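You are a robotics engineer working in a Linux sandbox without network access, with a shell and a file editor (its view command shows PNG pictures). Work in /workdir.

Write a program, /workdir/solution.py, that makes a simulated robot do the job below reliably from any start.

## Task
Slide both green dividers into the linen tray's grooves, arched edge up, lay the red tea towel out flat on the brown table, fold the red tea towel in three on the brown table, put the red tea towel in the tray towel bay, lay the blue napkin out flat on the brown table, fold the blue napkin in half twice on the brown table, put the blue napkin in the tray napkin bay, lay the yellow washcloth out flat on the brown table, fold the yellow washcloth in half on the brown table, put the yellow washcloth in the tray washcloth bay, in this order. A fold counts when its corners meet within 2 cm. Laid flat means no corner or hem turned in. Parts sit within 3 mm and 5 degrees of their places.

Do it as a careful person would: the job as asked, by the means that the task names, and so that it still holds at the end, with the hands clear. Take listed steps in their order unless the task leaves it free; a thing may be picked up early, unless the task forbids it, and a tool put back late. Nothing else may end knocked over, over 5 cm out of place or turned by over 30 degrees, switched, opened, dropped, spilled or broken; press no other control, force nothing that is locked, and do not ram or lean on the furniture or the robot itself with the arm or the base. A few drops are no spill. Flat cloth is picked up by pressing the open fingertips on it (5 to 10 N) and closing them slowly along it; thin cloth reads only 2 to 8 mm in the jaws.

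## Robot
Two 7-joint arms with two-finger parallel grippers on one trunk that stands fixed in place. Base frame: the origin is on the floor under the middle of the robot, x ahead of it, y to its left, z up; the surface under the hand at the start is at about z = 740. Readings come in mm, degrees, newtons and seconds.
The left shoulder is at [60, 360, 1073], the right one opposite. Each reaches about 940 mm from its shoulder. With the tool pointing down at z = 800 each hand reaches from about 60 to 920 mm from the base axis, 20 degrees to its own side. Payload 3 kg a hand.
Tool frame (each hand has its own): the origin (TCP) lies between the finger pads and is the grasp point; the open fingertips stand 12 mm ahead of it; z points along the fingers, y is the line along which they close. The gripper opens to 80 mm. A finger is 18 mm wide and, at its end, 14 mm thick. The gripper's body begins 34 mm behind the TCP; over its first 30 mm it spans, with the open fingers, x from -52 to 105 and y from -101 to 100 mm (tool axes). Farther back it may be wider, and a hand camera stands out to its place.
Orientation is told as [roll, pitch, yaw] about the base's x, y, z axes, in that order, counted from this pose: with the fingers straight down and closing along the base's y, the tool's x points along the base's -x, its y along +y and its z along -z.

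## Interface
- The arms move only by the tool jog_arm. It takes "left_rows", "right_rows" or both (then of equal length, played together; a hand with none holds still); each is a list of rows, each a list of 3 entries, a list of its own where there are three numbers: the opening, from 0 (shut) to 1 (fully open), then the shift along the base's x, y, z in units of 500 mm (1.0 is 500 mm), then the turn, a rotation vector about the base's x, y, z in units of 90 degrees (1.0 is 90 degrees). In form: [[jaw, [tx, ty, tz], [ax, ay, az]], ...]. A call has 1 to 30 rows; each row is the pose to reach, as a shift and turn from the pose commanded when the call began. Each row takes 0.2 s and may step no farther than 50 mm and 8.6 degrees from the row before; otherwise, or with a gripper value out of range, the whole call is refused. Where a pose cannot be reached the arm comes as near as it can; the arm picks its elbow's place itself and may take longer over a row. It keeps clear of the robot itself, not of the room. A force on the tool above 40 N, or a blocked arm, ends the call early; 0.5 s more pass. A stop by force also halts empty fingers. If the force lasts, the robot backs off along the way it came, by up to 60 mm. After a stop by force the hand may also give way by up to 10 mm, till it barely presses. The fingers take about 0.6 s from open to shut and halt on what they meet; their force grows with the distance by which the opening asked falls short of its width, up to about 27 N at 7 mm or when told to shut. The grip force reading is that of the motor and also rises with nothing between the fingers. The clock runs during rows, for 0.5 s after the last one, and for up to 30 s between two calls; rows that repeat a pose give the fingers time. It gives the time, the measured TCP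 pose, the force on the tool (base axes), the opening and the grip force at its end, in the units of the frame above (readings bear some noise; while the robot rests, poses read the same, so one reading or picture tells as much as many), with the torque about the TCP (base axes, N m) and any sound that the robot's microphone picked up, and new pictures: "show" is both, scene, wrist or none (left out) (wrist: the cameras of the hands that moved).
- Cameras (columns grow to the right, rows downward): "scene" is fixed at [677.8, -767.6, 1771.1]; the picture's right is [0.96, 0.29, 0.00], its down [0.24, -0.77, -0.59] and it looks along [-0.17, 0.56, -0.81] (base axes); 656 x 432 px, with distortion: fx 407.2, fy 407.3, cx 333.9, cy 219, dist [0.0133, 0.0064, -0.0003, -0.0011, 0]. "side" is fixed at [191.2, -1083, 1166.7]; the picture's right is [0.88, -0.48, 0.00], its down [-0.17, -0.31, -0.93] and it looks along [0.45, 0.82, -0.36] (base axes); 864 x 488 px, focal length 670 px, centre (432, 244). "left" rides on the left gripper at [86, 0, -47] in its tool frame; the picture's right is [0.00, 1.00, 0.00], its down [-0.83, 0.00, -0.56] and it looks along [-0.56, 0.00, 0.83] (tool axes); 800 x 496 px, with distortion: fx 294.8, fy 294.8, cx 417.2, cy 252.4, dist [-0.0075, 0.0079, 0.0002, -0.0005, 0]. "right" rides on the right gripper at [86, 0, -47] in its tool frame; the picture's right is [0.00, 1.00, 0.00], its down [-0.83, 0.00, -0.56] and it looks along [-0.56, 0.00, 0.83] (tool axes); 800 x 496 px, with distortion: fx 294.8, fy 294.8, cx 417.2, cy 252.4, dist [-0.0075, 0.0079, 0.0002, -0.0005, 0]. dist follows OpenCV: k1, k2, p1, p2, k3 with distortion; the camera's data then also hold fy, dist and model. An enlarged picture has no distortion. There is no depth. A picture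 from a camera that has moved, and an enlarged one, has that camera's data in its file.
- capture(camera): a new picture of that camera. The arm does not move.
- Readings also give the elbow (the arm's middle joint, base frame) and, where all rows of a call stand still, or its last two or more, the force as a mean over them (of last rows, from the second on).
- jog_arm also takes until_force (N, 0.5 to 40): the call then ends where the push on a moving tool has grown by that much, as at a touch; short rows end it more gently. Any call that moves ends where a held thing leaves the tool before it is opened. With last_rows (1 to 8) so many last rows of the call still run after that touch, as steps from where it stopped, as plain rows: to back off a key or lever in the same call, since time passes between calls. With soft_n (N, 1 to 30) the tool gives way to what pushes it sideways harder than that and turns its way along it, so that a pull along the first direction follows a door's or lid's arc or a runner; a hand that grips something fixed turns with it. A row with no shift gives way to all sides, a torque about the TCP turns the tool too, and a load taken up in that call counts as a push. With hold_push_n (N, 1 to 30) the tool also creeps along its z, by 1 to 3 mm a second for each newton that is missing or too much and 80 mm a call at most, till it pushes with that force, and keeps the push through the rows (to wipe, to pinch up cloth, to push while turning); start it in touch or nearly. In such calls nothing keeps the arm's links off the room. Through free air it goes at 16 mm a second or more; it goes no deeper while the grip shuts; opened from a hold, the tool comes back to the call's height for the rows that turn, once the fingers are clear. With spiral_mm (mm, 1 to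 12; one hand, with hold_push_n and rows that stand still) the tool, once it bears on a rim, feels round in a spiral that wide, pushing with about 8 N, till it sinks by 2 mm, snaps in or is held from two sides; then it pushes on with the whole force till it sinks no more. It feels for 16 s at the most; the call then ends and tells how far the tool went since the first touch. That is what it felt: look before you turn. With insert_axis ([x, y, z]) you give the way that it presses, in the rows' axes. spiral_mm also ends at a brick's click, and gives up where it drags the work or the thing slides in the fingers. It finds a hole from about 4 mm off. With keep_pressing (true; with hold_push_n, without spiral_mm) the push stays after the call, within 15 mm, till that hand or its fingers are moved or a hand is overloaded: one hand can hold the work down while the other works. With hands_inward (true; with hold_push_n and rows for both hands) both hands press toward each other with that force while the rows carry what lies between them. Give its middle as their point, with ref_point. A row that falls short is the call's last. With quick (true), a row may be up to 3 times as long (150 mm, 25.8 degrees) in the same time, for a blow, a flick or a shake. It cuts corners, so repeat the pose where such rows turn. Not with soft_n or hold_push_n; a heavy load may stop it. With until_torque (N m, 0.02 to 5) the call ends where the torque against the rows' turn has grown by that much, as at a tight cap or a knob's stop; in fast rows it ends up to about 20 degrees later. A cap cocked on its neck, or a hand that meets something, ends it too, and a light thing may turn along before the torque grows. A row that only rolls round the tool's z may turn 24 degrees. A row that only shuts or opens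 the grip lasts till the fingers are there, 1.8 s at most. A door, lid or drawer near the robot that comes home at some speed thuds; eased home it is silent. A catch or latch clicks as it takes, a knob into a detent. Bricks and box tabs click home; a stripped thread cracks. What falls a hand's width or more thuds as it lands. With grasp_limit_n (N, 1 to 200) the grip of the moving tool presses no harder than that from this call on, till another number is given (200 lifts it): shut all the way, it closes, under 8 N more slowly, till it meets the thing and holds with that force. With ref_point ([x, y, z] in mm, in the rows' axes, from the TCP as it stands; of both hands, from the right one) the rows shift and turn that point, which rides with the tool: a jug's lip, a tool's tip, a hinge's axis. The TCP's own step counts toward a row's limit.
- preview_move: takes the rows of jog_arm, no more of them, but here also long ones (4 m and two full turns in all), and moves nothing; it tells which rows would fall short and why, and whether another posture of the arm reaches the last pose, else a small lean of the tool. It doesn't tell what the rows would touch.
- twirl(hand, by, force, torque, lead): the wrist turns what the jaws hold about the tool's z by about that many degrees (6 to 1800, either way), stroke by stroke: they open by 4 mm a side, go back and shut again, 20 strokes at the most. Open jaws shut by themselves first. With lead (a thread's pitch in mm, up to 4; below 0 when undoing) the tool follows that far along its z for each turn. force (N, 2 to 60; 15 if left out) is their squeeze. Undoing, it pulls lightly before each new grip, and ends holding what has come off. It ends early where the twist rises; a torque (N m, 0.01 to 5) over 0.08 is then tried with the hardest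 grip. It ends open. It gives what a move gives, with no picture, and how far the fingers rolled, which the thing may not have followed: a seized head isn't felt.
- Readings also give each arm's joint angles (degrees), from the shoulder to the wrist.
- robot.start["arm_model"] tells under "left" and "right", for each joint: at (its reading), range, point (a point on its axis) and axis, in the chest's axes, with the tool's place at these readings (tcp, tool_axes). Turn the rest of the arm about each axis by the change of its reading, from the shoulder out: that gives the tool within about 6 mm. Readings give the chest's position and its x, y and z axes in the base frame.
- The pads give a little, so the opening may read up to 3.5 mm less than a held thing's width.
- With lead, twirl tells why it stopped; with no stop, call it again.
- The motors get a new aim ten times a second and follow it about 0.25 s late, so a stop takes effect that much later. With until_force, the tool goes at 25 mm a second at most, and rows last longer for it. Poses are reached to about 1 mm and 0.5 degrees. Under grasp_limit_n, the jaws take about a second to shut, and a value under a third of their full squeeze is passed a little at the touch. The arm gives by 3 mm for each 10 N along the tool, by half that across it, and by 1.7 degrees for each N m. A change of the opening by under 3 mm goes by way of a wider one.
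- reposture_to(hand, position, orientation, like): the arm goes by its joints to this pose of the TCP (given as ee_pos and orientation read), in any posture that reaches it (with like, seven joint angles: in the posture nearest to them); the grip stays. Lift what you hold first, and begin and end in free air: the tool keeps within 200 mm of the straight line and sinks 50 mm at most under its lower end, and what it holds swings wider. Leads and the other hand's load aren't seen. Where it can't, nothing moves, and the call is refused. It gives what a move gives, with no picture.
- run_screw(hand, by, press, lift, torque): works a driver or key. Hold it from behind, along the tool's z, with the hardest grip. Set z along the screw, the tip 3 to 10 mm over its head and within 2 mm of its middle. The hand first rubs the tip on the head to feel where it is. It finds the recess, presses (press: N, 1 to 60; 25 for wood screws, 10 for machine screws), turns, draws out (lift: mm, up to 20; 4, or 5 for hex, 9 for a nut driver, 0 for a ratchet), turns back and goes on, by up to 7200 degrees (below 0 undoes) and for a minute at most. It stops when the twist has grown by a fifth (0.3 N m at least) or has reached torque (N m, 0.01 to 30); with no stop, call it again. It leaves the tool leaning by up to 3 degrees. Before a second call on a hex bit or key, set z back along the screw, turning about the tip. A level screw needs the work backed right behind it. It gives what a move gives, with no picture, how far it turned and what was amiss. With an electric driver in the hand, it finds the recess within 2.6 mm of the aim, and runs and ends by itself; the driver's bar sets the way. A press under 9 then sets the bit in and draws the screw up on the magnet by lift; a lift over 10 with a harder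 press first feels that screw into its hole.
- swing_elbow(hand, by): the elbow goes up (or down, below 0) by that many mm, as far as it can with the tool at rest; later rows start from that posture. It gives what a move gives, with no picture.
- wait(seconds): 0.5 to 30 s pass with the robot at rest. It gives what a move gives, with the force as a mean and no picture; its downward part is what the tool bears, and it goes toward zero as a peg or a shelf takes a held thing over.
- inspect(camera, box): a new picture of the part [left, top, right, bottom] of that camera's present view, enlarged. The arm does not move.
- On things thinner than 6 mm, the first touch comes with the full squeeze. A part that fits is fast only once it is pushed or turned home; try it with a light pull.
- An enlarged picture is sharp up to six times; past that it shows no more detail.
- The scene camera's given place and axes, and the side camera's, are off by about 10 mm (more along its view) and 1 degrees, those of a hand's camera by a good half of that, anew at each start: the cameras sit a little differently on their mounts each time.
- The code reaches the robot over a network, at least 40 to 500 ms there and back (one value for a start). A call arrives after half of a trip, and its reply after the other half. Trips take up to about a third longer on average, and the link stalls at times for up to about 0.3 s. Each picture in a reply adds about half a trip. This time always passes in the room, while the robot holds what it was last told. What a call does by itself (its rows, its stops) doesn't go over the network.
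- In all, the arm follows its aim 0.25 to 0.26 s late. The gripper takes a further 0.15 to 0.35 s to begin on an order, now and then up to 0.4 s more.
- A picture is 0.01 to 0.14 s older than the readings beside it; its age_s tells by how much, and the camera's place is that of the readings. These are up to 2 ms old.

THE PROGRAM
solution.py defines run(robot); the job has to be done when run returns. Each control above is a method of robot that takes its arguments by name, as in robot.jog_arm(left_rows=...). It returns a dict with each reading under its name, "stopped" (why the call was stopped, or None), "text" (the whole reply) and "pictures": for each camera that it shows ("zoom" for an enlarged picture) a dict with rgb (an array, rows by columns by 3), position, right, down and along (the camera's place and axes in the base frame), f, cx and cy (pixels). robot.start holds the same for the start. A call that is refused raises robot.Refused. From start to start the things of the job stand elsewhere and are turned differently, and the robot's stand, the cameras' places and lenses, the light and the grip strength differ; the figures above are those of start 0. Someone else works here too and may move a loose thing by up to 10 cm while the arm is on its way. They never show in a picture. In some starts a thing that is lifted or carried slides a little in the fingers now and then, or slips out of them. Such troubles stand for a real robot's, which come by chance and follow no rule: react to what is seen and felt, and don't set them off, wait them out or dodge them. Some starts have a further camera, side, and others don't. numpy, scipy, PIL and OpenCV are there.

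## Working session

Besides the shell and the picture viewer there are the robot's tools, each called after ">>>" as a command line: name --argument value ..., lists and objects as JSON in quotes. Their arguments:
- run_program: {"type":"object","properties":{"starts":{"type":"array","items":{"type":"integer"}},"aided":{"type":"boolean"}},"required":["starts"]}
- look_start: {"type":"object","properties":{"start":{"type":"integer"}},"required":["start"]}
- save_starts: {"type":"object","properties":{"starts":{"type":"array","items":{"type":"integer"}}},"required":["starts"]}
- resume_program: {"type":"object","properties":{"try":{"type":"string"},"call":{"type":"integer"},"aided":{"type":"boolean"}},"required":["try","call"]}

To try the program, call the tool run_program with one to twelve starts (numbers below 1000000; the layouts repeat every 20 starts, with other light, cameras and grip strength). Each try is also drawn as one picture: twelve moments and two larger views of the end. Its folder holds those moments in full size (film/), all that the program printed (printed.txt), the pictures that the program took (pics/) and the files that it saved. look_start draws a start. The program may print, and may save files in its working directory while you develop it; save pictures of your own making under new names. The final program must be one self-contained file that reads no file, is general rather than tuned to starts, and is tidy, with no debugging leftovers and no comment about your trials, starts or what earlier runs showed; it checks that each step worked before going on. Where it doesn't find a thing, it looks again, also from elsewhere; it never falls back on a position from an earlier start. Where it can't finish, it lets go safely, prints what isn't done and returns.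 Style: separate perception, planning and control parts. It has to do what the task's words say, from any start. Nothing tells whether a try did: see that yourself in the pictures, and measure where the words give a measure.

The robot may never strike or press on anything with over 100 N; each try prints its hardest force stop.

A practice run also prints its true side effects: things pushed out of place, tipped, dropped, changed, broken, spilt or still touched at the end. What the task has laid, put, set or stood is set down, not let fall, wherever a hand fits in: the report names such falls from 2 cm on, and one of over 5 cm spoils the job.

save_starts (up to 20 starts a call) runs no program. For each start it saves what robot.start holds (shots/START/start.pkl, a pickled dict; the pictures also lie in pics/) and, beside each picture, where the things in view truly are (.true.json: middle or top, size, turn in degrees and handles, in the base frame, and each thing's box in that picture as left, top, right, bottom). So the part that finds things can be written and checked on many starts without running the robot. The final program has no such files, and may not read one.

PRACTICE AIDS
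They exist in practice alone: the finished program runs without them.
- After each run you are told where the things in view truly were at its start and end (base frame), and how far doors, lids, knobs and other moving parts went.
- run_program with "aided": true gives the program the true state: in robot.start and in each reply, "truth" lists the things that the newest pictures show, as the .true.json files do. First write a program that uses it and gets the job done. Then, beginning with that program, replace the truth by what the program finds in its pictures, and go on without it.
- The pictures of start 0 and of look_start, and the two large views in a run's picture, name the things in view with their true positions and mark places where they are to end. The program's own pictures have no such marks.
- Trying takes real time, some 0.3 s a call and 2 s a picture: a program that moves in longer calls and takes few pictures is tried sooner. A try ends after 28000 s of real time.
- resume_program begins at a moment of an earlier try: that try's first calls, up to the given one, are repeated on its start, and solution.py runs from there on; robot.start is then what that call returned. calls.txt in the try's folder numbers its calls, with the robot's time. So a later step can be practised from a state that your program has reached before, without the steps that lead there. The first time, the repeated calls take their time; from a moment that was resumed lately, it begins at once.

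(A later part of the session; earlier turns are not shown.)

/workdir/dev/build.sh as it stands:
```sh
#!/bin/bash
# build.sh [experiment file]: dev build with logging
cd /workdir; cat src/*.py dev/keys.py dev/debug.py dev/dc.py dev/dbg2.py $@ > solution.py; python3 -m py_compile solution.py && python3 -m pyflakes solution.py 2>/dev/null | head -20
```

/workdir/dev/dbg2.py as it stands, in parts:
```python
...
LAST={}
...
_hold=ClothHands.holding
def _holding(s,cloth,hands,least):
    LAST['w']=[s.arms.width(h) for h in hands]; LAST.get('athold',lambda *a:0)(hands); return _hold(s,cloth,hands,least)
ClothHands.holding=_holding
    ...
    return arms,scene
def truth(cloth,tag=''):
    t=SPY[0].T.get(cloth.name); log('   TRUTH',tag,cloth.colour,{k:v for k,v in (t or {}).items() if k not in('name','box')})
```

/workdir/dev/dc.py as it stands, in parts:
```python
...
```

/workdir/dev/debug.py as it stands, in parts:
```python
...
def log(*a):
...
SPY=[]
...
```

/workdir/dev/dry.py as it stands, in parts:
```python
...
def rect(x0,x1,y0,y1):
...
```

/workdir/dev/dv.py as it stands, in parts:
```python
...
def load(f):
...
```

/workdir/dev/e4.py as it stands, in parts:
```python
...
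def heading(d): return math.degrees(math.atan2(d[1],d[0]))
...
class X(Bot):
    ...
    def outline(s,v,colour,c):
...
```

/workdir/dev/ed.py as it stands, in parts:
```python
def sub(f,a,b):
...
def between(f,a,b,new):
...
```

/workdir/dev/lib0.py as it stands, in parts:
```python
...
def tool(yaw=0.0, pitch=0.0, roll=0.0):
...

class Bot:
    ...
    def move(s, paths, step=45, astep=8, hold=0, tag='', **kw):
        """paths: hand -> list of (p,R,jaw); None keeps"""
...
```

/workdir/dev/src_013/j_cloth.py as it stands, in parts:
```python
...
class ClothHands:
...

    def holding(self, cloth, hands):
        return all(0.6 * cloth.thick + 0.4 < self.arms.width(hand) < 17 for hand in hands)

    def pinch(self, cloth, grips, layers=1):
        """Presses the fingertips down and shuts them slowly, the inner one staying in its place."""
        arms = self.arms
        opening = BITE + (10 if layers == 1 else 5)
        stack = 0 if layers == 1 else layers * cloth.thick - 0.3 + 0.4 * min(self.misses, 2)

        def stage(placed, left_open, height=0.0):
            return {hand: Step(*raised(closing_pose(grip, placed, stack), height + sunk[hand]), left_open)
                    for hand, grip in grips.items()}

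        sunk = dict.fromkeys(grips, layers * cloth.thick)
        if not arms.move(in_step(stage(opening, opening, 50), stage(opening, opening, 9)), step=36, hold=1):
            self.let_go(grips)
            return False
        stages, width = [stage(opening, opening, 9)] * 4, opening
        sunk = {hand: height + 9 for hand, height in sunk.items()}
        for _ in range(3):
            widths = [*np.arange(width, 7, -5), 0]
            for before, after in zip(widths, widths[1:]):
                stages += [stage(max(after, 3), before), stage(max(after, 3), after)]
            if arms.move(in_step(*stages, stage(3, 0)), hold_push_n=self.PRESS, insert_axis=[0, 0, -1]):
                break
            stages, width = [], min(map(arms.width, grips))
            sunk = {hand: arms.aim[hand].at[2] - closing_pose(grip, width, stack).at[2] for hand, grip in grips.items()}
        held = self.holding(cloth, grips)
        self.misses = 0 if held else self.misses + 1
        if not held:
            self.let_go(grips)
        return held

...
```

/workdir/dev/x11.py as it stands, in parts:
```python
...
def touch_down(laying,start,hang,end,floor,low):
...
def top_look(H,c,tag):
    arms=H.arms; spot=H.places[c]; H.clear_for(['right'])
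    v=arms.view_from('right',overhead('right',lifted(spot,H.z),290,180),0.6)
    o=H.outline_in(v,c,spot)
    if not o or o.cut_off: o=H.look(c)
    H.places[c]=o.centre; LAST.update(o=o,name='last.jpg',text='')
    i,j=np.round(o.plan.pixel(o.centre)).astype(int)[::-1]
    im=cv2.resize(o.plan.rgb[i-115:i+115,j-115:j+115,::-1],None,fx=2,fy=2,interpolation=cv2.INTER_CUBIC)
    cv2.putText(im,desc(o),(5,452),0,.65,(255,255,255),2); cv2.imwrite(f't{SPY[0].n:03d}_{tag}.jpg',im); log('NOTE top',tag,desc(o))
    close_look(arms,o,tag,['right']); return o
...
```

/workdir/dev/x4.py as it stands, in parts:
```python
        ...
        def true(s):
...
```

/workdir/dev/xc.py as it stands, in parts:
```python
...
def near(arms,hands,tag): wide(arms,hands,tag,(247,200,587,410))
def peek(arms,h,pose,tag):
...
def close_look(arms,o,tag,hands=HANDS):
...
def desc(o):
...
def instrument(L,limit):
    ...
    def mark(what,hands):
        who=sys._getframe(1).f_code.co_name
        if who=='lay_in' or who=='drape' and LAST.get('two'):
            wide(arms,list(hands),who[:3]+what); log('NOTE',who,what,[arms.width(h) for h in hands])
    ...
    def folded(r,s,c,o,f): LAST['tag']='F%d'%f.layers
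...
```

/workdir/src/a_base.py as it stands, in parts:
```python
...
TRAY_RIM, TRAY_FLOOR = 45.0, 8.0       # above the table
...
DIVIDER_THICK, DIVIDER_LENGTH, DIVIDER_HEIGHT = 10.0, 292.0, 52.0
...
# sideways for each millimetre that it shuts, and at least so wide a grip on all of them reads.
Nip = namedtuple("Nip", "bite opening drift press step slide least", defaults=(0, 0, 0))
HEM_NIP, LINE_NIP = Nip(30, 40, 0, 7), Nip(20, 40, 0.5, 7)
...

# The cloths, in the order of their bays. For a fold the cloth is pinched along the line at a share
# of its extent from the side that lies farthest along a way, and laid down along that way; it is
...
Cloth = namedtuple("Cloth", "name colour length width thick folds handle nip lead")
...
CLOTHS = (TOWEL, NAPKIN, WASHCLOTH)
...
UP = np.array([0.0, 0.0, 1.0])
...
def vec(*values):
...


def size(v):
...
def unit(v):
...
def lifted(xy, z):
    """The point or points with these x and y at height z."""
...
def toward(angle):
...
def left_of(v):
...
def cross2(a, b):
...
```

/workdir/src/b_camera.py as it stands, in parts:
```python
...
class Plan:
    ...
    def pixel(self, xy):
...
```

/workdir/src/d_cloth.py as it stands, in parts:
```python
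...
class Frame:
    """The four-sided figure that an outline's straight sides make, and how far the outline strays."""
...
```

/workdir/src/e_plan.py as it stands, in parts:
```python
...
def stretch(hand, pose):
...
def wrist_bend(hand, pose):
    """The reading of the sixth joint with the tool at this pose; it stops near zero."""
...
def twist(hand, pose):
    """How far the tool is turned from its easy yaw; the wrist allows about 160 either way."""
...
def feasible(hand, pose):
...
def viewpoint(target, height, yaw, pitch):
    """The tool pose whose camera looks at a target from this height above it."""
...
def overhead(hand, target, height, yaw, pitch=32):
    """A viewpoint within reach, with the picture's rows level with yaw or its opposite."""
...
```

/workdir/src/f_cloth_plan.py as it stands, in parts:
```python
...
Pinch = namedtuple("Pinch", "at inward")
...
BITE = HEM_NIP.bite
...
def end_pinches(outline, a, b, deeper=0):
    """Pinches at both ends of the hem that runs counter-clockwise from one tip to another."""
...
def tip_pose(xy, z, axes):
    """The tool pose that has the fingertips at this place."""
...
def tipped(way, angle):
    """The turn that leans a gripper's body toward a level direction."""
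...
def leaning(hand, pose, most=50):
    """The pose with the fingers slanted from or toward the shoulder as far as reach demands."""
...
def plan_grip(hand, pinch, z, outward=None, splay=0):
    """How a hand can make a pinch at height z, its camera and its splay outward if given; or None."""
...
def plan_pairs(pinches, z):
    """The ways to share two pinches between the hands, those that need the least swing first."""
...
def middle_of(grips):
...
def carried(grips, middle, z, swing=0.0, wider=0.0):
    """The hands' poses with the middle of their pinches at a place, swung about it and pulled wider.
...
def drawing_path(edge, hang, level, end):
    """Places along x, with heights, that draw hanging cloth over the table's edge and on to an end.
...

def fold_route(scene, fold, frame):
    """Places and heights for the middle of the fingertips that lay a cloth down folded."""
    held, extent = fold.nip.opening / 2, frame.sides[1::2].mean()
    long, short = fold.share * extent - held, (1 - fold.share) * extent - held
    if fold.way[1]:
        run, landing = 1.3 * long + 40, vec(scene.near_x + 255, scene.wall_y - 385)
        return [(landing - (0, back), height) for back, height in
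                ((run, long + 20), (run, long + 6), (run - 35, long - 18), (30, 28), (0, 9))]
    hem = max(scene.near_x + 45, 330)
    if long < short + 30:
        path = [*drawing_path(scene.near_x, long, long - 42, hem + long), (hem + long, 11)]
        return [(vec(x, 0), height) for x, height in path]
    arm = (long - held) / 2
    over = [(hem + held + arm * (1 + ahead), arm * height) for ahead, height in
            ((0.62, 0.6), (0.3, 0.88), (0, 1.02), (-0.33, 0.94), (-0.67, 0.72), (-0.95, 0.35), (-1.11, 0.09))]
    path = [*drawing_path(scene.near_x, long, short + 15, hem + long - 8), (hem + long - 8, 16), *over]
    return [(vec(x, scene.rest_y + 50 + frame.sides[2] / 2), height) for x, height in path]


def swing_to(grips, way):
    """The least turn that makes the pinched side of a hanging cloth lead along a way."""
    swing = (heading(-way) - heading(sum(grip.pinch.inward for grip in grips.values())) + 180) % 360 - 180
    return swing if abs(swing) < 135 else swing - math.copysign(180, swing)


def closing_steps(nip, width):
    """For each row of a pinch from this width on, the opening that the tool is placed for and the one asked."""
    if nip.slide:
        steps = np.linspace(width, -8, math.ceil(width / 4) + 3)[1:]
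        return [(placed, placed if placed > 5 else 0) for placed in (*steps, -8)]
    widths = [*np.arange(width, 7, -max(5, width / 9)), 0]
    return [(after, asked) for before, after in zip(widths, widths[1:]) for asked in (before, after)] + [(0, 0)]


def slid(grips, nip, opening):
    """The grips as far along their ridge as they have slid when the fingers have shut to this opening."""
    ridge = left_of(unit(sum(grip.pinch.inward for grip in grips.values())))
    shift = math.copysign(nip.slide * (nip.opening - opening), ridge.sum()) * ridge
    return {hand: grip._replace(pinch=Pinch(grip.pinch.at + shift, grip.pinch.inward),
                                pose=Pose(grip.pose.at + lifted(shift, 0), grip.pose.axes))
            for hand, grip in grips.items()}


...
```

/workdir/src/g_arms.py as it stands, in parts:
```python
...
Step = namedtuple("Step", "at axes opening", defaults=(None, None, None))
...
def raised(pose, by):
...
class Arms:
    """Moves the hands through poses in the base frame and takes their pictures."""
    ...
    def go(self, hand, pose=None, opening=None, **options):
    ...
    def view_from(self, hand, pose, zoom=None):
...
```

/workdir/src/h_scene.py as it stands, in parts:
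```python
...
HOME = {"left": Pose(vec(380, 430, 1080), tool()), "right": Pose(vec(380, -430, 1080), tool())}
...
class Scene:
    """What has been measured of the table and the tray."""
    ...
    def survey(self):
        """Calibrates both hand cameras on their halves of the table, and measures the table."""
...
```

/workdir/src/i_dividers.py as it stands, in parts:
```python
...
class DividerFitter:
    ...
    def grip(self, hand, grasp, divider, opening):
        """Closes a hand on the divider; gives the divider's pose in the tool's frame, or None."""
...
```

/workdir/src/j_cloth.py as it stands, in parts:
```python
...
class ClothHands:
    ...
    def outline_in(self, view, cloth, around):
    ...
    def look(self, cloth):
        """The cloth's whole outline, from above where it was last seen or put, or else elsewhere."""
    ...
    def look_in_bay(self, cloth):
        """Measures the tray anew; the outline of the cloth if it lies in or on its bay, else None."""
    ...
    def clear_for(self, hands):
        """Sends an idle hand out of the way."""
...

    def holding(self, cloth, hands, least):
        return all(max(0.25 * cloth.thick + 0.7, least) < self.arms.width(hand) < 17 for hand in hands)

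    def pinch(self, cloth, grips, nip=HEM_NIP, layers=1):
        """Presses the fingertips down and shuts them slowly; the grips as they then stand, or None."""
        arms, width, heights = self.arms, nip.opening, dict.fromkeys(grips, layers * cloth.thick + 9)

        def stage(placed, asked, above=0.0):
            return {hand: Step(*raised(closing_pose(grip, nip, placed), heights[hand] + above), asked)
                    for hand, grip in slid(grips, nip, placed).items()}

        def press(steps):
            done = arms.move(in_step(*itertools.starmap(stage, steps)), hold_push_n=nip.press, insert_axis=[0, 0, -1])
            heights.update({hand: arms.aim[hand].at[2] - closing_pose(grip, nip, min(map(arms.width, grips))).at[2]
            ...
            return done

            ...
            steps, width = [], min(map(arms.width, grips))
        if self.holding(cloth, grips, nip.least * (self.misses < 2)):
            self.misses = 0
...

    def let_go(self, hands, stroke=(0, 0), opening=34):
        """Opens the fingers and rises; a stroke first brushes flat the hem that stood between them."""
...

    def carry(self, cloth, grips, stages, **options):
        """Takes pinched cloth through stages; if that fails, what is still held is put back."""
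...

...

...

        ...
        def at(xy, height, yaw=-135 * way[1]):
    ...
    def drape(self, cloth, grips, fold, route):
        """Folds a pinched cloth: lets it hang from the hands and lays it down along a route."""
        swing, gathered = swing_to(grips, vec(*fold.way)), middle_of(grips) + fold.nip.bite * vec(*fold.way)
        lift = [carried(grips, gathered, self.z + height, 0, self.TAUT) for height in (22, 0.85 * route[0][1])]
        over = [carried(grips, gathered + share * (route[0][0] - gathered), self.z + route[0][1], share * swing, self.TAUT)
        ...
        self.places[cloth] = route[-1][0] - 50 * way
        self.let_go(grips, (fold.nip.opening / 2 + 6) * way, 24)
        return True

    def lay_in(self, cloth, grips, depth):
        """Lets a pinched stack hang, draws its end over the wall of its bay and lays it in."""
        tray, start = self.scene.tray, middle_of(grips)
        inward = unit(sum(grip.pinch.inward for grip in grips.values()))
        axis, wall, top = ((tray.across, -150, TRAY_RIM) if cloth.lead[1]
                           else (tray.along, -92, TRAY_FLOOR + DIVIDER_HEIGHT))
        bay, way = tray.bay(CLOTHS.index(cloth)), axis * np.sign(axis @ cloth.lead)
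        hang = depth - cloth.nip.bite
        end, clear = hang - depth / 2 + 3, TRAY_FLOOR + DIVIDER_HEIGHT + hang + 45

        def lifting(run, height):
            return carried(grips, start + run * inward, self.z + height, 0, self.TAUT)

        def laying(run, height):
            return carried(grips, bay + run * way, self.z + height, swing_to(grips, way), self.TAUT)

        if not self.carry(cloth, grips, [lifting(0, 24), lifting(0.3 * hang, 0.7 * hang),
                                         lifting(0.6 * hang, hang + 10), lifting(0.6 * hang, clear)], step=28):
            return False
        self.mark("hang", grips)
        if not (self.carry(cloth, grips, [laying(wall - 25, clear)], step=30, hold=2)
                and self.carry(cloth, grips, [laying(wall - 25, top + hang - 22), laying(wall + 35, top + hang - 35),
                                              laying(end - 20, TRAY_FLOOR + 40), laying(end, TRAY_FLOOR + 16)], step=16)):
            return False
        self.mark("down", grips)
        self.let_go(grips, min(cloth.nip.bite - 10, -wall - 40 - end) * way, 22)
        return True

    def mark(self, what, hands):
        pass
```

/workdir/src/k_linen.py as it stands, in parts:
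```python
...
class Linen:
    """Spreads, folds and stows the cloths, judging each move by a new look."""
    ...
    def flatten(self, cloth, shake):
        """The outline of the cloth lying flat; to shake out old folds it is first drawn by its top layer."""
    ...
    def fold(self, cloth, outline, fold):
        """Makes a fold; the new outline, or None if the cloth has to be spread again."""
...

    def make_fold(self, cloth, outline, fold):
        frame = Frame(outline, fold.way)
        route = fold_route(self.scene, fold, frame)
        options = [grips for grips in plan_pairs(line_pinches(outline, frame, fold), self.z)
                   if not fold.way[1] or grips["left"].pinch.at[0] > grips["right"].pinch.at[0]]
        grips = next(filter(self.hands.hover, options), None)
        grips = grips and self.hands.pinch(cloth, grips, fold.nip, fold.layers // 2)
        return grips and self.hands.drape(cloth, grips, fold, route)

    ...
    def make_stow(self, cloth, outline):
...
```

```bash
cd /workdir; cat dev/ed.py dev/dry.py dev/ev.py dev/sheet.py dev/keys.py | cut -c1-260; ls runs | tail -5; ls runs/026* | head -20
```

```text
def sub(f,a,b):
    f='/workdir/'+f; s=open(f).read(); assert s.count(a)==1,(f,s.count(a),a); open(f,'w').write(s.replace(a,b))
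def between(f,a,b,new):
    f='/workdir/'+f; s=open(f).read(); assert s.count(a)==1,(f,s.count(a),a); i=s.index(a); j=s.index(b,i) if b else len(s); open(f,'w').write(s[:i]+new+s[j:])
# dry run of the cloth moves against a perfect fake robot, on a saved outline
import sys,pickle,glob,numpy as np
src=open('/workdir/solution.py').read(); exec(src)
os.chdir('/tmp')
class Fake:
    Refused=Exception
    def __init__(s):
        s.start=pickle.load(open('/workdir/shots/0/start.pkl','rb')); s.r=dict(s.start); s.P={h:Pose(vec(*s.start[h+'_ee_pos']),tool()) for h in HANDS}; s.worst=[]
    def inspect(s,**kw): return {'pictures':{'zoom':s.start['pictures']['left']}}
    def capture(s,**kw): return s.inspect()
    def preview_move(s,**kw): return {'text':'ok'}
    def reposture_to(s,hand,position,orientation,like):
        r,p,y=orientation; s.P[hand]=Pose(vec(*position),tool(y,p,r)); s.r[hand+'_ee_pos']=position; s.r[hand+'_orientation']=orientation; s.r['t']+=2.5; s.r['stopped']=None
        return dict(s.r)
    def jog_arm(s,**kw):
        n=0
        for h in HANDS:
            rows=kw.get(h+'_rows')
            if not rows: continue
            b=s.P[h]; prev=b; n=len(rows); assert n<=30
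            for j,t,a in rows:
                p=Pose(b.at+500*vec(*t),Rotation.from_rotvec(vec(*a)*90,degrees=True).as_matrix()@b.axes)
                assert 0<=j<=1 and size(p.at-prev.at)<=50 and angle_of(p.axes@prev.axes.T)<=8.6,(j,size(p.at-prev.at),angle_of(p.axes@prev.axes.T)); prev=p
                if reach_margin(h,p)<3 or abs(twist(h,p))>158 or wrist_bend(h,p)<3: s.worst.append((sys._getframe(3).f_code.co_name,sys._getframe(4).f_code.co_name,h,p.at.round(),round(reach_margin(h,p)),round(twist(h,p)),round(wrist_bend(h,p))))
            s.P[h]=p; s.r[h+'_ee_pos']=p.at.tolist(); s.r[h+'_orientation']=Rotation.from_matrix(p.axes@np.diag([-1.,1,-1])).as_euler('xyz',degrees=True).tolist(); s.r[h+'_gripper_width']=max(80*j,3)
        s.r['t']+=0.2*n+0.8; s.r['stopped']=None
        return dict(s.r)

def rect(x0,x1,y0,y1):
    p=Plan.__new__(Plan); p.origin=vec(100,-300); p.cell=1.; st=np.arange(860.); p.xy=p.origin+np.stack(np.meshgrid(st,st,indexing='ij'),-1); p.seen=np.ones((860,860),bool); p.rgb=np.zeros((860,860,3),np.uint8)
    return Outline(p,(p.xy[...,0]>x0)&(p.xy[...,0]<x1)&(p.xy[...,1]>y0)&(p.xy[...,1]<y1))
C={c.colour:c for c in CLOTHS}
def loadp(f):
    png,origin,seen,colour,nx,wy=pickle.load(open(f,'rb'))
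    p=Plan.__new__(Plan); p.origin=origin; p.cell=1.; st=np.arange(860.); p.xy=p.origin+np.stack(np.meshgrid(st,st,indexing='ij'),-1)
    p.seen=np.unpackbits(seen)[:860*860].reshape(860,860)>0; p.rgb=cv2.imdecode(png,1)
    x,y=np.moveaxis(p.xy,-1,0); area=(x>nx+3)&(x<nx+690)&(y<wy-4)&(y>-310)
    return p,area,C[colour]
def loado(f):
    p,area,c=loadp(f); m=cloth_mask(p,c.colour,area); return (None if m is None else Outline(p,m)),c
def fake(ry=-30):
    fk=Fake(); sp=Spy(fk); SPY[:]=[sp]; arms=Arms(sp); sc=Scene(arms); sc.table_z,sc.near_x,sc.wall_y,sc.rest_y,sc.tray=740,300,628,ry,Tray((625,-480),0)
    sc.rest_at=vec(700,-142); sc.first_views['left']=View(fk.start['pictures']['left']); return fk,Linen(arms,sc)
import sys,re
r=sys.argv[1]
for s in sys.argv[2:]:
    out=[];t=0; txt=open(f'/workdir/runs/{r}_start{s}/log.txt').read()
    for l in txt[txt.find('\nscene'):].split('\n'):
        l=l.strip()
        if l.startswith('LOOK'):
            m=re.match(r'LOOK (\w)\w+ area (\S+)',l); out.append(f'{m[1]}{float(m[2])*100:.0f}')
        elif l.startswith('PINCH'):
            w=l.split(); out.append({'make_fold':'F','make_stow':'G','spread':'S','trail':'T','shift':'sh'}.get(w[1],w[1])+('X' if w[2]=='False' else '')+(''.join(w[3:]) if w[2]=='False' or 'make' in w[1] else ''))
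        elif 'REFUSED' in l: out.append('ref')
        elif 'STOP' in l and 'changed by' not in l: out.append('!'+l.split()[0]+('force' if 'limit' in l else '' if 'left the' in l else 'block' if 'blocked' in l else '?'))
        elif l.startswith('NOTE') and not re.match(r'NOTE (mid|drape|lay_in|BAY \w+ None)',l): out.append('{'+(l[5:] if l[5:7]=='T ' else re.sub(r'\[.*','',l[5:])).replace('True','Y').replace('False','N').replace('yellow ','').replace('blue ','').replace('red 
        elif 'Unfinished:' in l or 'Error' in l: out.append('<'+l[-40:].replace('Unfinished: ','')+'>')
        m=re.search(r' t=([\d.]+)',l)
        if m: t=m[1]
    print(s+':',' '.join(out),'t='+t)
import sys,glob,cv2,numpy as np,os
# sheet.py out cols width patterns...
out,cols,w=sys.argv[1],int(sys.argv[2]),int(sys.argv[3]); fs=[f for p in sys.argv[4:] for f in sorted(glob.glob(p))]
ims=[]
for f in fs:
    im=cv2.imread(f); im=cv2.resize(im,(w,int(im.shape[0]*w/im.shape[1])),interpolation=cv2.INTER_AREA)
    lab=os.path.basename(os.path.dirname(f)).split('start')[-1]+' '+os.path.basename(f)[:-4]
    cv2.putText(im,lab,(3,14),0,0.45,(0,0,0),3); cv2.putText(im,lab,(3,14),0,0.45,(255,255,255),1); ims.append(im)
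H=max(i.shape[0] for i in ims); ims=[np.pad(i,((0,H-i.shape[0]),(0,0),(0,0))) for i in ims]
while len(ims)%cols: ims.append(ims[0]*0)
cv2.imwrite(out,np.vstack([np.hstack(ims[i:i+cols]) for i in range(0,len(ims),cols)])); print(len(fs))
KEYS={0: (525, -180), 1: (478, -216), 2: (470, -249), 3: (536, -213), 4: (522, -206), 5: (550, -297), 6: (629, -230), 7: (615, -296), 8: (564, -305), 9: (498, -179), 10: (511, -266), 11: (559, -203), 12: (603, -265), 13: (614, -231), 14: (658, -238), 15: (625,
026_start8
027_start0
027_start1
027_start2
027_start4
runs/026_start0:
c109_FL_r.jpg
c109_FL_r.pkl
c126_Au_r.jpg
c126_Au_r.pkl
c145_Cu_r.jpg
c145_Cu_r.pkl
c164_As_r.jpg
c164_As_r.pkl
calls.txt
f089_shut_l.jpg
f089_shut_r.jpg
f091_drahang_l.jpg
f091_drahang_r.jpg
f092_dralaid_l.jpg
f092_dralaid_r.jpg
f115_Ahang_r.jpg
f116_Adown_r.jpg
f118_open_r.jpg
f130_Chang_r.jpg
```

```bash
cd /workdir; python3 - <<'E'
import json,glob,numpy as np
for s in range(20):
    T={}
    for f in glob.glob(f'shots/{s}/**/*.true.json',recursive=True):
        d=json.load(open(f)); d=d if isinstance(d,list) else d.get('things',d)
        for t in d: T[t['name']]=t
    if s==0: print(T)
    print(s,[(np.round(t.get('middle') or t.get('top')).tolist(),t.get('turn') or t.get('turn_deg')) for n,t in T.items() if 'ivider' in n])
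E
```

```text
{'tray divider': {'name': 'tray divider', 'centre': [827.0, -142.0, 771.0], 'size': [10.0, 292.0, 52.0], 'yaw': 1.0, 'tilt': 0, 'foot_top_z': [745.0, 797.0], 'box': [100, 285, 290, 312]}, 'red tea towel': {'name': 'red tea towel', 'centre': [449.0, 341.0, 761.0], 'corners': [[400.0, 239.0, 753.0], [491.0, 260.0, 741.0], [467.0, 422.0, 741.0], [400.0, 454.0, 747.0]], 'top_z': 804.0, 'box': [420, -6, 638, 89]}, 'brown table': {'name': 'brown table', 'top': [655.0, -60.0, 740.0], 'size': [1370.0, 700.0], 'yaw': 90.0}, 'tray towel bay': {'name': 'tray towel bay', 'top': [434.0, -480.0, 748.0], 'size': [290.0, 175.0], 'yaw': 90.0}, 'blue napkin': {'name': 'blue napkin', 'centre': [675.0, 374.0, 756.0], 'corners': [[594.0, 247.0, 741.0], [720.0, 255.0, 745.0], [741.0, 446.0, 750.0], [629.0, 450.0, 770.0]], 'top_z': 791.0, 'box': [428, 146, 594, 275]}, 'tray napkin bay': {'name': 'tray napkin bay', 'top': [625.0, -480.0, 748.0], 'size': [290.0, 184.0], 'yaw': 90.0}, 'yellow washcloth': {'name': 'yellow washcloth', 'centre': [716.0, 123.0, 758.0], 'corners': [[634.0, 149.0, 743.0], [679.0, 44.0, 743.0], [822.0, 59.0, 756.0], [725.0, 230.0, 763.0]], 'top_z': 796.0, 'box': [285, 177, 422, 290]}, 'tray washcloth bay': {'name': 'tray washcloth bay', 'top': [817.0, -480.0, 748.0], 'size': [290.0, 175.0], 'yaw': 90.0}, 'slotted rest': {'name': 'slotted rest', 'centre': [803.0, -142.0, 750.0], 'size': [180.0, 80.0, 20.0], 'yaw': -89.0, 'tilt': 0, 'foot_top_z': [740.0, 760.0], 'box': [125, 255, 255, 291]}, 'linen tray': {'name': 'linen tray', 'centre': [625.0, -480.0, 762.0], 'size': [580.0, 314.0, 45.0], 'yaw': 0.0, 'tilt': 0, 'foot_top_z': [740.0, 785.0], 'box': [-4, 162, 130, 343]}}AttributeError: 'NoneType' object has no attribute 'rint'

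The above exception was the direct cause of the following exception:

Traceback (most recent call last):
  File "<stdin>", line 8, in <module>
TypeError: loop of ufunc does not support argument 0 of type NoneType which has no callable rint method
```

```bash
cd /workdir; grep -h TRUTH runs/02[56]*/log.txt | head -5 | cut -c1-400; grep -l corners runs/*/log.txt runs/*/printed.txt 2>/dev/null| head; python3 - <<'E'
import json,glob,numpy as np
for s in range(20):
    T=set()
    for f in glob.glob(f'shots/{s}/**/*.true.json',recursive=True):
        d=json.load(open(f)); d=d if isinstance(d,list) else d.get('things',d)
        for t in d:
            if 'ivider' in t['name']: T.add((*t['centre'][:2],t['yaw']))
    print(s,T)
E
```

```text
   TRUTH bay red {'centre': [455.0, -475.0, 757.0], 'corners': [[378.0, -356.0, 753.0], [393.0, -613.0, 749.0], [517.0, -591.0, 773.0], [518.0, -355.0, 751.0]], 'top_z': 794.0}
   TRUTH bay red {'centre': [433.0, -484.0, 752.0], 'corners': [[367.0, -355.0, 761.0], [368.0, -611.0, 762.0], [505.0, -605.0, 749.0], [496.0, -350.0, 749.0]], 'top_z': 772.0}
   TRUTH bay blue {'centre': [617.0, -479.0, 754.0], 'corners': [[538.0, -404.0, 750.0], [559.0, -564.0, 755.0], [693.0, -542.0, 748.0], [670.0, -396.0, 749.0]], 'top_z': 783.0}
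   TRUTH bay red {'centre': [436.0, -477.0, 752.0], 'corners': [[371.0, -348.0, 751.0], [375.0, -603.0, 755.0], [492.0, -608.0, 749.0], [490.0, -335.0, 770.0]], 'top_z': 772.0}
   TRUTH bay blue {'centre': [620.0, -493.0, 753.0], 'corners': [[559.0, -420.0, 780.0], [553.0, -571.0, 750.0], [695.0, -565.0, 764.0], [696.0, -421.0, 748.0]], 'top_z': 780.0}
runs/009_start2/log.txt
runs/009_start8/log.txt
runs/010_start0/log.txt
runs/010_start10/log.txt
runs/010_start2/log.txt
runs/010_start3/log.txt
runs/010_start4/log.txt
runs/010_start5/log.txt
runs/010_start6/log.txt
runs/010_start7/log.txt
0 {(779.0, -143.0, 1.0), (827.0, -142.0, 1.0)}
1 {(699.0, -147.0, 9.0), (652.0, -155.0, 9.0)}
2 {(726.0, -133.0, 24.0), (682.0, -152.0, 24.0)}
3 {(644.0, -118.0, 0.0), (692.0, -118.0, 0.0)}
4 {(776.0, -75.0, -1.0), (728.0, -74.0, -1.0)}
5 {(786.0, -131.0, 2.0), (834.0, -129.0, 2.0)}
6 {(821.0, -129.0, 16.0), (775.0, -142.0, 16.0)}
7 {(838.0, -132.0, 7.0), (790.0, -138.0, 7.0)}
8 {(661.0, -144.0, 20.0), (615.0, -160.0, 20.0)}
9 {(745.0, -143.0, -20.0), (700.0, -126.0, -20.0)}
10 {(765.0, -152.0, -9.0), (812.0, -159.0, -9.0)}
11 {(808.0, -129.0, 16.0), (762.0, -142.0, 16.0)}
12 {(650.0, -158.0, -1.0), (698.0, -159.0, -1.0)}
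13 {(737.0, -89.0, -11.0), (690.0, -80.0, -11.0)}
14 {(715.0, -87.0, 13.0), (761.0, -76.0, 13.0)}
15 {(767.0, -137.0, -6.0), (719.0, -132.0, -6.0)}
16 {(758.0, -136.0, 27.0), (715.0, -157.0, 27.0)}
17 {(763.0, -152.0, -6.0), (811.0, -157.0, -6.0)}
18 {(683.0, -117.0, -26.0), (726.0, -138.0, -26.0)}
19 {(715.0, -118.0, -26.0), (758.0, -139.0, -26.0)}
```

```bash
cd /workdir; PYTHONPATH=dev python3 - <<'E'
from ed import *
between('src/a_base.py','Nip = namedtuple(','# The cloths, in the order','''Nip = namedtuple("Nip", "bite opening drift press step shut slide", defaults=(0, 0, 0))
HEM_NIP, LINE_NIP = Nip(30, 40, 0, 7), Nip(20, 40, 0.5, 7)
PLIES_NIP, ENDS_NIP = Nip(22, 44, 0.5, 7, 0, 0, 1.75), Nip(34, 43, 0, 7, 1, 2.6)
SPINE_NIP, STACK_NIP = Nip(46, 54, 0, 9, 2.5), Nip(46, 50, 0.5, 9)

''')
between('src/f_cloth_plan.py','def fold_route(','def swing_to(','''def touch_down(hang, start, end, low):
    """Runs, with heights, that set a hanging cloth down, its end first, and draw it out flat."""
    return [(start, hang + 20), (start, hang + 6), (start + 35, hang - 18), (end - min(30, hang / 4), 28), (end, low)]


def doubling_path(hem, hang, held):
    """Places along x, with heights, that take the held end of a drawn-out cloth back onto its hem."""
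    arm = (hang - held) / 2
    return [(hem + held + arm * (1 + ahead), arm * height) for ahead, height in
            ((0.62, 0.6), (0.3, 0.88), (0, 1.02), (-0.33, 0.94), (-0.67, 0.72), (-0.95, 0.35), (-1.11, 0.09))]


def fold_route(scene, fold, frame):
    """Places and heights for the middle of the fingertips that lay a cloth down folded."""
    held, extent = fold.nip.bite, frame.sides[1::2].mean()
    hang, beside = max(fold.share, 1 - fold.share) * extent - held, scene.rest_y + 50 + frame.sides[2] / 2
    start, hem = scene.near_x + 85, max(scene.near_x + 45, 330)
    if fold.way[1]:
        end = scene.wall_y - 385
        return [(vec(scene.near_x + 255, y), height) for y, height in touch_down(hang, end - 1.3 * hang - 40, end, 9)]
    if fold.layers == 2:
        return [(vec(x, 0), height)
                for x, height in (*drawing_path(scene.near_x, hang, hang - 42, hem + hang), (hem + hang, 11))]
    if fold.layers == 3:
        path = [*drawing_path(scene.near_x, hang, extent - hang - 2 * held + 15, hem + hang - 8), (hem + hang - 8, 16),
                *doubling_path(hem, hang, held)]
    elif fold.nip.drift:
        path, beside = touch_down(hang, start, start + 1.3 * hang + 30, 10), max(beside, 150)
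    else:
        path = [*touch_down(hang, start, start + hang + 50, 16), *doubling_path(start + 58, hang, held)]
        beside = max(beside, 150)
    return [(vec(x, beside), height) for x, height in path]


''')
between('src/f_cloth_plan.py','    if nip.slide:\n        steps =','def slid(','''    if nip.slide:
        steps = np.linspace(width, -8, math.ceil(width / 4) + 3)[1:]
        return [(placed, placed if placed > max(5, nip.shut + 3.2) else nip.shut) for placed in (*steps, -8)]
    widths = [*np.arange(width, max(7, nip.shut + 3.2), -max(5, width / 9)), nip.shut]
    steps = [(after, asked) for before, after in zip(widths, widths[1:]) for asked in (before, after)]
    return [*steps, (nip.shut, nip.shut)]


''')
sub('src/j_cloth.py','''    def holding(self, cloth, hands, least):
        return all(max(0.25 * cloth.thick + 0.7, least) < self.arms.width(hand) < 17 for hand in hands)''','''    def holding(self, cloth, hands):
        return all(0.25 * cloth.thick + 0.7 < self.arms.width(hand) < 17 for hand in hands)''')
sub('src/j_cloth.py','self.holding(cloth, grips, nip.least * (self.misses < 2))','self.holding(cloth, grips)')
sub('dev/dbg2.py','def truth','def truth') if 0 else None
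sub('src/j_cloth.py','''    def carry(self, cloth''','''    def back_off(self, hands, way):
        """Opens the fingers by drawing the outer one away along a way, and rises."""
        arms = self.arms
        arms.move({hand: [Step(arms.aim[hand].at + lifted(way, 0) * (width - arms.width(hand)) / 2, None, width)
                          for width in (12, 12, 20, 20, 28, 28, 40, 40, 40)] for hand in hands})
        self.mark("open", hands)
        arms.move({hand: [leaning(hand, raised(arms.aim[hand], 25))] for hand in hands}, step=14)
        arms.move({hand: [leaning(hand, raised(arms.aim[hand], 100))] for hand in hands})

    def carry(self, cloth''')
sub('src/j_cloth.py','''        swing, gathered = swing_to(grips, vec(*fold.way)), middle_of(grips) + fold.nip.bite * vec(*fold.way)
''','''        swing = swing_to(grips, vec(*fold.way))
        gathered = middle_of(grips) + fold.nip.drift * fold.nip.opening * vec(*fold.way)
''')
sub('src/j_cloth.py','self.let_go(grips, (fold.nip.opening / 2 + 6) * way, 24)','self.let_go(grips, (fold.nip.bite + 6 if fold.nip.drift else self.STROKE) * way, 24)')
between('src/j_cloth.py','    def lay_in(self','    def mark(','''    def lay_in(self, cloth, grips, depth):
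        """Lets a pinched stack hang and lays it in its bay; the end of a long one is drawn over the wall."""
        tray, start = self.scene.tray, middle_of(grips)
        inward = unit(sum(grip.pinch.inward for grip in grips.values()))
        axis, wall = (tray.across, -150) if cloth.lead[1] else (tray.along, -92)
        bay, way = tray.bay(CLOTHS.index(cloth)), axis * np.sign(axis @ cloth.lead)
        hang = depth - cloth.nip.bite
        end, clear = hang - depth / 2 + 3, DIVIDER_HEIGHT + hang + 40
        if depth > 200:
            rim = TRAY_RIM - TRAY_FLOOR
            over = [(wall - 25, clear)]
            down = [(wall - 25, rim + hang - 22), (wall + 35, rim + hang - 35), (end - 20, 40), (end, 16)]
        else:
            first = max(wall + 8, -depth / 2 - 55)
            over = [(first + 40, clear), (first + 40, hang + 20), (first, hang + 14)]
            down = [(first, hang + 10), (first + 42, hang - 20), (end - 14, 30), (end, 14)]
        lift = [carried(grips, start + run * inward, self.z + height, 0, self.TAUT) for run, height in
                ((0, 24), (0.3 * hang, 0.7 * hang), (0.6 * hang, hang + 10), (0.6 * hang, TRAY_FLOOR + clear))]
        over, down = ([carried(grips, bay + run * way, self.z + TRAY_FLOOR + height, swing_to(grips, way), self.TAUT)
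                       for run, height in path] for path in (over, down))
        if not self.carry(cloth, grips, lift, step=28):
            return False
        self.mark("hang", grips)
        if not (self.carry(cloth, grips, over, step=27, hold=2) and self.carry(cloth, grips, down, step=18)):
            return False
        self.mark("down", grips)
        if cloth.nip.drift:
            self.let_go(grips, min(cloth.nip.bite - 10, -wall - 40 - end) * way, 22)
        else:
            self.back_off(grips, way)
        return True

''')
between('src/k_linen.py','    def make_fold(','        grips = next(filter','''    def make_fold(self, cloth, outline, fold):
        frame = Frame(outline, fold.way)
        route = fold_route(self.scene, fold, frame)
        pinches = (line_pinches(outline, frame, fold) if fold.nip.drift
                   else end_pinches(outline, frame.tips[3], frame.tips[0], fold.nip.bite - BITE))
        options = [grips for grips in plan_pairs(pinches, self.z)
                   if not fold.way[1] or grips["left"].pinch.at[0] > grips["right"].pinch.at[0]]
''')
E
grep -n "least" dev/*.py src/*.py | grep -v "^dev/x[0-9]\|least_squares\|src_" | head
cat > dev/x13.py <<'E'

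def is_folded(o,fold):
    f=Frame(o); return f.cut.max()<22 and abs(f.sides-fold.extent[::-1]*2).max()<25
OPT=dict(inset=5)
def line_pinches(outline, frame, fold):
    before, a, b, after = frame.corners
    first, last = a + fold.share * (before - a), b + fold.share * (after - b)
    along, offsets = unit(last - first), outline.points - first
    runs = offsets[abs(cross2(along, offsets)) < fold.nip.bite] @ along
    far = runs > size(last - first) / 2
    return [Pinch(first + run * along + fold.nip.bite * left_of(along), left_of(along))
            for run in (np.median(runs[~far]) + (OPT['inset'] if fold.layers==4 else 13.5), np.median(runs[far]) - (10.5 if fold.layers==4 else 13.5))]
_mv=Arms.move
def _move(s,paths,step=48,hold=0,**o):
    if LAST.get('two') and 'hold_push_n' in o and LAST.pop('split',0):
        _mv(s,{h:p[:5] for h,p in paths.items()},step,hold,**o); near(s,list(paths),'press')
        paths={h:[Step(q.at+UP*(s.aim[h].at[2]-p[0].at[2]),q.axes,q.opening) for q in p[3:]] for h,p in paths.items()}
    return _mv(s,paths,step,hold,**o)
Arms.move=_move
def top_look(H,c,tag):
    arms=H.arms; H.look(c); spot=H.places[c]; H.clear_for(['right'])
    v=arms.view_from('right',overhead('right',lifted(spot,H.z),290,180),0.6)
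    o=H.outline_in(v,c,spot)
    if not o or o.cut_off: o=H.look(c)
    H.places[c]=o.centre; LAST.update(o=o,name='last.jpg',text='')
    i,j=np.round(o.plan.pixel(o.centre)).astype(int)[::-1]
    im=cv2.resize(o.plan.rgb[i-115:i+115,j-115:j+115,::-1],None,fx=2,fy=2,interpolation=cv2.INTER_CUBIC)
    cv2.putText(im,desc(o),(5,452),0,.65,(255,255,255),2); cv2.imwrite(f't{SPY[0].n:03d}_{tag}.jpg',im); log('NOTE top',tag,desc(o))
    close_look(arms,o,tag,['right']); return o
LIMIT=330
PLAN={0:('L',5,0,1.75,5),5:('L',5,0,1.75,0),6:('L',5,0,0,5),7:('L',5,2.6,1.75,5),10:('H',34,2.6,1,5),11:('H',34,0,1,5),15:('H',38,2.6,1,0),16:('H',38,3.2,1.5,5),17:('H',34,2.6,1,4)}
def EXP(robot,key):
    kind,a,shut,b,gentle=PLAN[key]; T,N,W=CLOTHS
    arms,scene=bare_scene(robot); L=Linen(arms,scene); instrument(L,LIMIT); H=L.hands; OPT['inset']=a
    f1=N.folds[0]._replace(share=.525 if kind=='L' else .508); LAST['var']=str(PLAN[key])
    f2=N.folds[1]._replace(nip=PLIES_NIP._replace(shut=shut,slide=b)) if kind=='L' else N.folds[1]._replace(share=1,nip=ENDS_NIP._replace(bite=a,opening=a+9,shut=shut,step=b))
    o=L.fold(N,L.flatten(N,shake=False),f1); close_look(arms,o,'F1',['right']); LAST['two']=LAST['split']=True; scene.rest_y=80; H.TAUT=8 if kind=='L' else 3
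    L.make_fold(N,o,f2); LAST['two']=False
    o=top_look(H,N,'F'+kind)
    Cloth.nip=property(lambda c:SPINE_NIP._replace(shut=gentle))
    L.make_stow(N,o); got=H.look_in_bay(N)
    if got:
        x,y=got.centre
        peek(arms,'right',viewpoint(vec(x,got.points[:,1].max()-15,752),175,-90,12),'bay')
def bare_scene(robot):
    arms=Arms(robot); scene=Scene(arms); scene.survey(); arms.go("left", HOME["left"]); scene.rest_y=40; scene.rest_at=vec(780,-140)
    log('scene',scene.table_z,scene.near_x,scene.wall_y,scene.rest_y); return arms,scene
E
sed -i 's/def _holding(s,cloth,hands,least)/def _holding(s,cloth,hands)/; s/_hold(s,cloth,hands,least)/_hold(s,cloth,hands)/' dev/dbg2.py dev/dc.py
sed -i "s/if who=='lay_in' or/if who in('lay_in','back_off') or/" dev/xc.py
dev/build.sh dev/xc.py dev/x13.py; cd /tmp; python3 d7.py 0 6 10 16
```

```text
dev/dbg2.py:25:def _holding(s,cloth,hands,least):
dev/dbg2.py:26:    LAST['w']=[s.arms.width(h) for h in hands]; LAST.get('athold',lambda *a:0)(hands); return _hold(s,cloth,hands,least)
src/a_base.py:21:ARM_LENGTH, ARM_FOLDED = 719.0, 235.0  # shoulder to wrist, at the most and at the least
src/a_base.py:41:# sideways for each millimetre that it shuts, and at least so wide a grip on all of them reads.
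src/f_cloth_plan.py:223:    """The ways to share two pinches between the hands, those that need the least swing first."""
src/f_cloth_plan.py:312:    """The least turn that makes the pinched side of a hanging cloth lead along a way."""
src/i_dividers.py:115:        """Gets a divider upright into the right hand, or at least one step nearer to that."""
0
  117
  0
6
  116
  0
10
  90
  0
16
  90
  0
```

```bash
cd /tmp; python3 d7.py 10 >/dev/null; grep -v inspect log.txt | sed 's/ F\[[^]]*\]//g; s/ g[0-9.]* J\[[^]]*\] E\[[^]]*\]//g' | sed -E 's/([0-9])\.[0-9]+(e-[0-9]+)?/\1/g' | tail -32 | cut -c1-200
```

```text
[16] carry<drape t=39  l:[631,152,876][0,0,-179] w3 r:[362,152,876][0,0,0] w3
[17] carry<drape t=42  l:[689,38,898][0,0,180] w3 r:[420,38,898][0,0,0] w3
[18] carry<drape t=46  l:[689,243,761][0,0,180] w3 r:[420,243,761][0,0,0] w3
[19] let_go<drape t=47  l:[689,243,761][0,0,180] w24 r:[420,243,761][0,0,0] w24
[20] let_go<drape t=49  l:[689,269,786][0,0,180] w24 r:[420,269,786][0,0,0] w24
[21] let_go<drape t=50  l:[689,269,886][0,0,180] w24 r:[420,269,886][0,0,0] w24
   LOOK blue area 0 sides [148, 288, 148, 288] cut [0. 0. 0. 0.] bulge 1 at [555. 191.]
NOTE FOLD blue 2 True 148 288 148 288 c0 b0 B288x148 t=50
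[22] fly<peek t=53 hand posi orie like  l:[689,269,886][0,0,180] w24 r:[555,70,863][0,-11,89] w24
[23] peek<close_look t=54  r:[555,70,863][0,-11,89] w80
   LOOK blue area 0 sides [142, 143, 142, 143] cut [0. 0. 0. 0.] bulge 1 at [434   0. ]
[25] fly<clear_for t=56 hand posi orie like  l:[330,470,1120][0,0,-89] w24 r:[555,70,863][0,-11,89] w80
[26] fly<top_look t=59 hand posi orie like  l:[330,470,1120][0,0,-89] w24 r:[517,193,944][0,31,180] w80
[27] top_look<EXP t=60  r:[517,193,944][0,31,180] w80
   LOOK blue area 0 sides [142, 143, 142, 143] cut [0. 0. 0. 0.] bulge 1 at [434   0. ]
NOTE top FH 142 143 142 143 c0 b0 B143x142
[29] fly<peek t=63 hand posi orie like  l:[330,470,1120][0,0,-89] w24 r:[434,-117,863][0,-11,89] w80
[30] peek<close_look t=64  r:[434,-117,863][0,-11,89] w80
[32] fly<<genexpr> t=66 hand posi orie like  l:[330,470,1120][0,0,-89] w24 r:[460,-0,882][0,0,89] w80
[33] pinch<make_stow t=68  r:[487,-0,763][2,0,89] w54
[34] press<pinch t=73 hold inse  r:[463,-0,764][4,0,89] w5
   PINCH make_stow True [5]
[35] carry<lay_in t=76  r:[401,-0,949][0,0,89] w5
NOTE lay_in hang [5]
[36] carry<lay_in t=81  r:[625,-353,871][-4,0,-5] w5
[37] carry<lay_in t=85  r:[625,-508,774][-1,0,-2] w5
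NOTE lay_in down [5]
[38] back_off<lay_in t=87  r:[625,-526,774][-1,0,-2] w40
NOTE back_off open [40]
[39] back_off<lay_in t=89  r:[625,-526,799][-1,0,-2] w40
[40] back_off<lay_in t=90  r:[625,-526,899][-1,0,-2] w40
NOTE BAY blue None [ 625. -480.] 0
```

```bash
cd /tmp; cat > q.py <<'E'
exec(open('/workdir/dev/dry.py').read())
o=rect(410,700,116,266); fr=Frame(o,(1,0)); print([t.at for t in fr.tips])
P=end_pinches(o,fr.tips[3],fr.tips[0],4); print(P)
print(plan_grip('left',P[0],740,vec(0,1),12),plan_grip('right',P[1],740,vec(0,-1),12)); print(plan_pairs(P,740))
E
python3 q.py
```

```text
[array([411., 117.]), array([699., 117.]), array([699., 265.]), array([411., 265.])]
(Pinch(at=array([445. , 253.8]), inward=array([1., 0.])), Pinch(at=array([445. , 127.8]), inward=array([1., 0.])))
None Grip(pinch=Pinch(at=array([445. , 127.8]), inward=array([1., 0.])), yaw=np.float64(90.00001707502939), axes=array([[ 0. , -1. , -0. ],
       [-1. , -0. ,  0.2],
       [-0.2, -0. , -1. ]]), pose=Pose(at=array([445. , 125.2, 753.5]), axes=array([[ 0. , -1. , -0. ],
       [-1. , -0. ,  0.2],
       [-0.2, -0. , -1. ]])))
[]
```

```bash
cd /tmp; cat >> q.py <<'E'
pinch=P[0]; outward=vec(0,1)
for yaw in heading(pinch.inward) + vec(90, -90):
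    side=toward(yaw)@outward; axes = tipped(toward(yaw) * np.sign(side), 12) @ tool(yaw); pose=tip_pose(pinch.at,741,axes)
    print(yaw,side,axes[:,2],feasible('left',pose),wrist_bend('left',pose),twist('left',pose),stretch('left',pose))
E
python3 q.py | tail -2
```

```text
90.00001707502939 0.9999999999999556 [ 0.  -0.2 -1. ] False 1.6406921249857565 150.07166869970285 324.67351221017475
-89.99998292497061 -0.9999999999999556 [ 0.  -0.2 -1. ] False 1.6406921249857565 -29.928331300297174 324.67351221017475
```

```bash
cd /workdir; PYTHONPATH=dev python3 - <<'E'
from ed import *
sub('src/f_cloth_plan.py','vec(scene.near_x + 255, y)','vec(scene.near_x + 295, y)')
sub('src/f_cloth_plan.py','scene.near_x + 85,','scene.near_x + 100,')
E
dev/build.sh dev/xc.py dev/x13.py; cd /tmp; sed -i "s/('blue','F2'):(410,700,116,266),('blue','F4'):(362,507,-72,72)/('blue','F2'):(447,737,116,266),('blue','F4'):(460,605,128,274)/" d7.py; python3 d7.py 0 10; grep -v inspect log.txt | sed 's/ F\[[^]]*\]//g; s/ g[0-9.]* J\[[^]]*\] E\[[^]]*\]//g' | sed -E 's/([0-9])\.[0-9]+(e-[0-9]+)?/\1/g' | tail -42 | head -22| cut -c1-200
```

```text
0
  119
  0
10
  92
  0
[9] let_go<spread t=23  l:[615,298,757][0,0,-90] w24 r:[615,32,757][0,0,89] w24
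[10] let_go<spread t=25  l:[660,298,782][0,0,-90] w24 r:[660,32,782][0,0,89] w24
[11] let_go<spread t=26  l:[660,298,882][0,0,-90] w24 r:[660,32,882][0,0,89] w24
   LOOK blue area 0 sides [288, 288, 288, 288] cut [0. 0. 0. 0.] bulge 1 at [497. 155.]
NOTE FLAT blue 288 288 288 288 c0 b0 B288x288 t=26
[12] fly<<genexpr> t=28 hand posi orie like  l:[672,132,882][0,0,-179] w24 r:[660,32,882][0,0,89] w24
[13] fly<<genexpr> t=31 hand posi orie like  l:[672,132,882][0,0,-179] w24 r:[321,132,882][0,0,0] w24
[14] pinch<make_fold t=33  l:[627,152,762][0,0,-179] w40 r:[366,152,762][0,0,0] w40
[15] press<pinch t=38 hold inse  l:[627,152,762][0,0,180] w3 r:[366,152,762][0,0,0] w3
   PINCH make_fold True [3, 3]
[16] carry<drape t=39  l:[631,152,876][0,0,-179] w3 r:[362,152,876][0,0,0] w3
[17] carry<drape t=42  l:[729,38,898][0,0,180] w3 r:[460,38,898][0,0,0] w3
[18] carry<drape t=46  l:[729,243,761][0,0,180] w3 r:[460,243,761][0,0,0] w3
[19] let_go<drape t=47  l:[729,243,761][0,0,180] w24 r:[460,243,761][0,0,0] w24
[20] let_go<drape t=49  l:[729,269,786][0,0,180] w24 r:[460,269,786][0,0,0] w24
[21] let_go<drape t=50  l:[729,269,886][0,0,180] w24 r:[460,269,886][0,0,0] w24
   LOOK blue area 0 sides [148, 288, 148, 288] cut [0. 0. 0. 0.] bulge 1 at [592. 191.]
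NOTE FOLD blue 2 True 148 288 148 288 c0 b0 B288x148 t=50
[22] fly<peek t=53 hand posi orie like  l:[729,269,886][0,0,180] w24 r:[592,70,863][0,-11,89] w24
[23] peek<close_look t=54  r:[592,70,863][0,-11,89] w80
   LOOK blue area 0 sides [144, 143, 144, 143] cut [0. 0. 0. 0.] bulge 1 at [532 201. ]
[25] fly<clear_for t=56 hand posi orie like  l:[330,470,1120][0,0,-89] w24 r:[592,70,863][0,-11,89] w80
```

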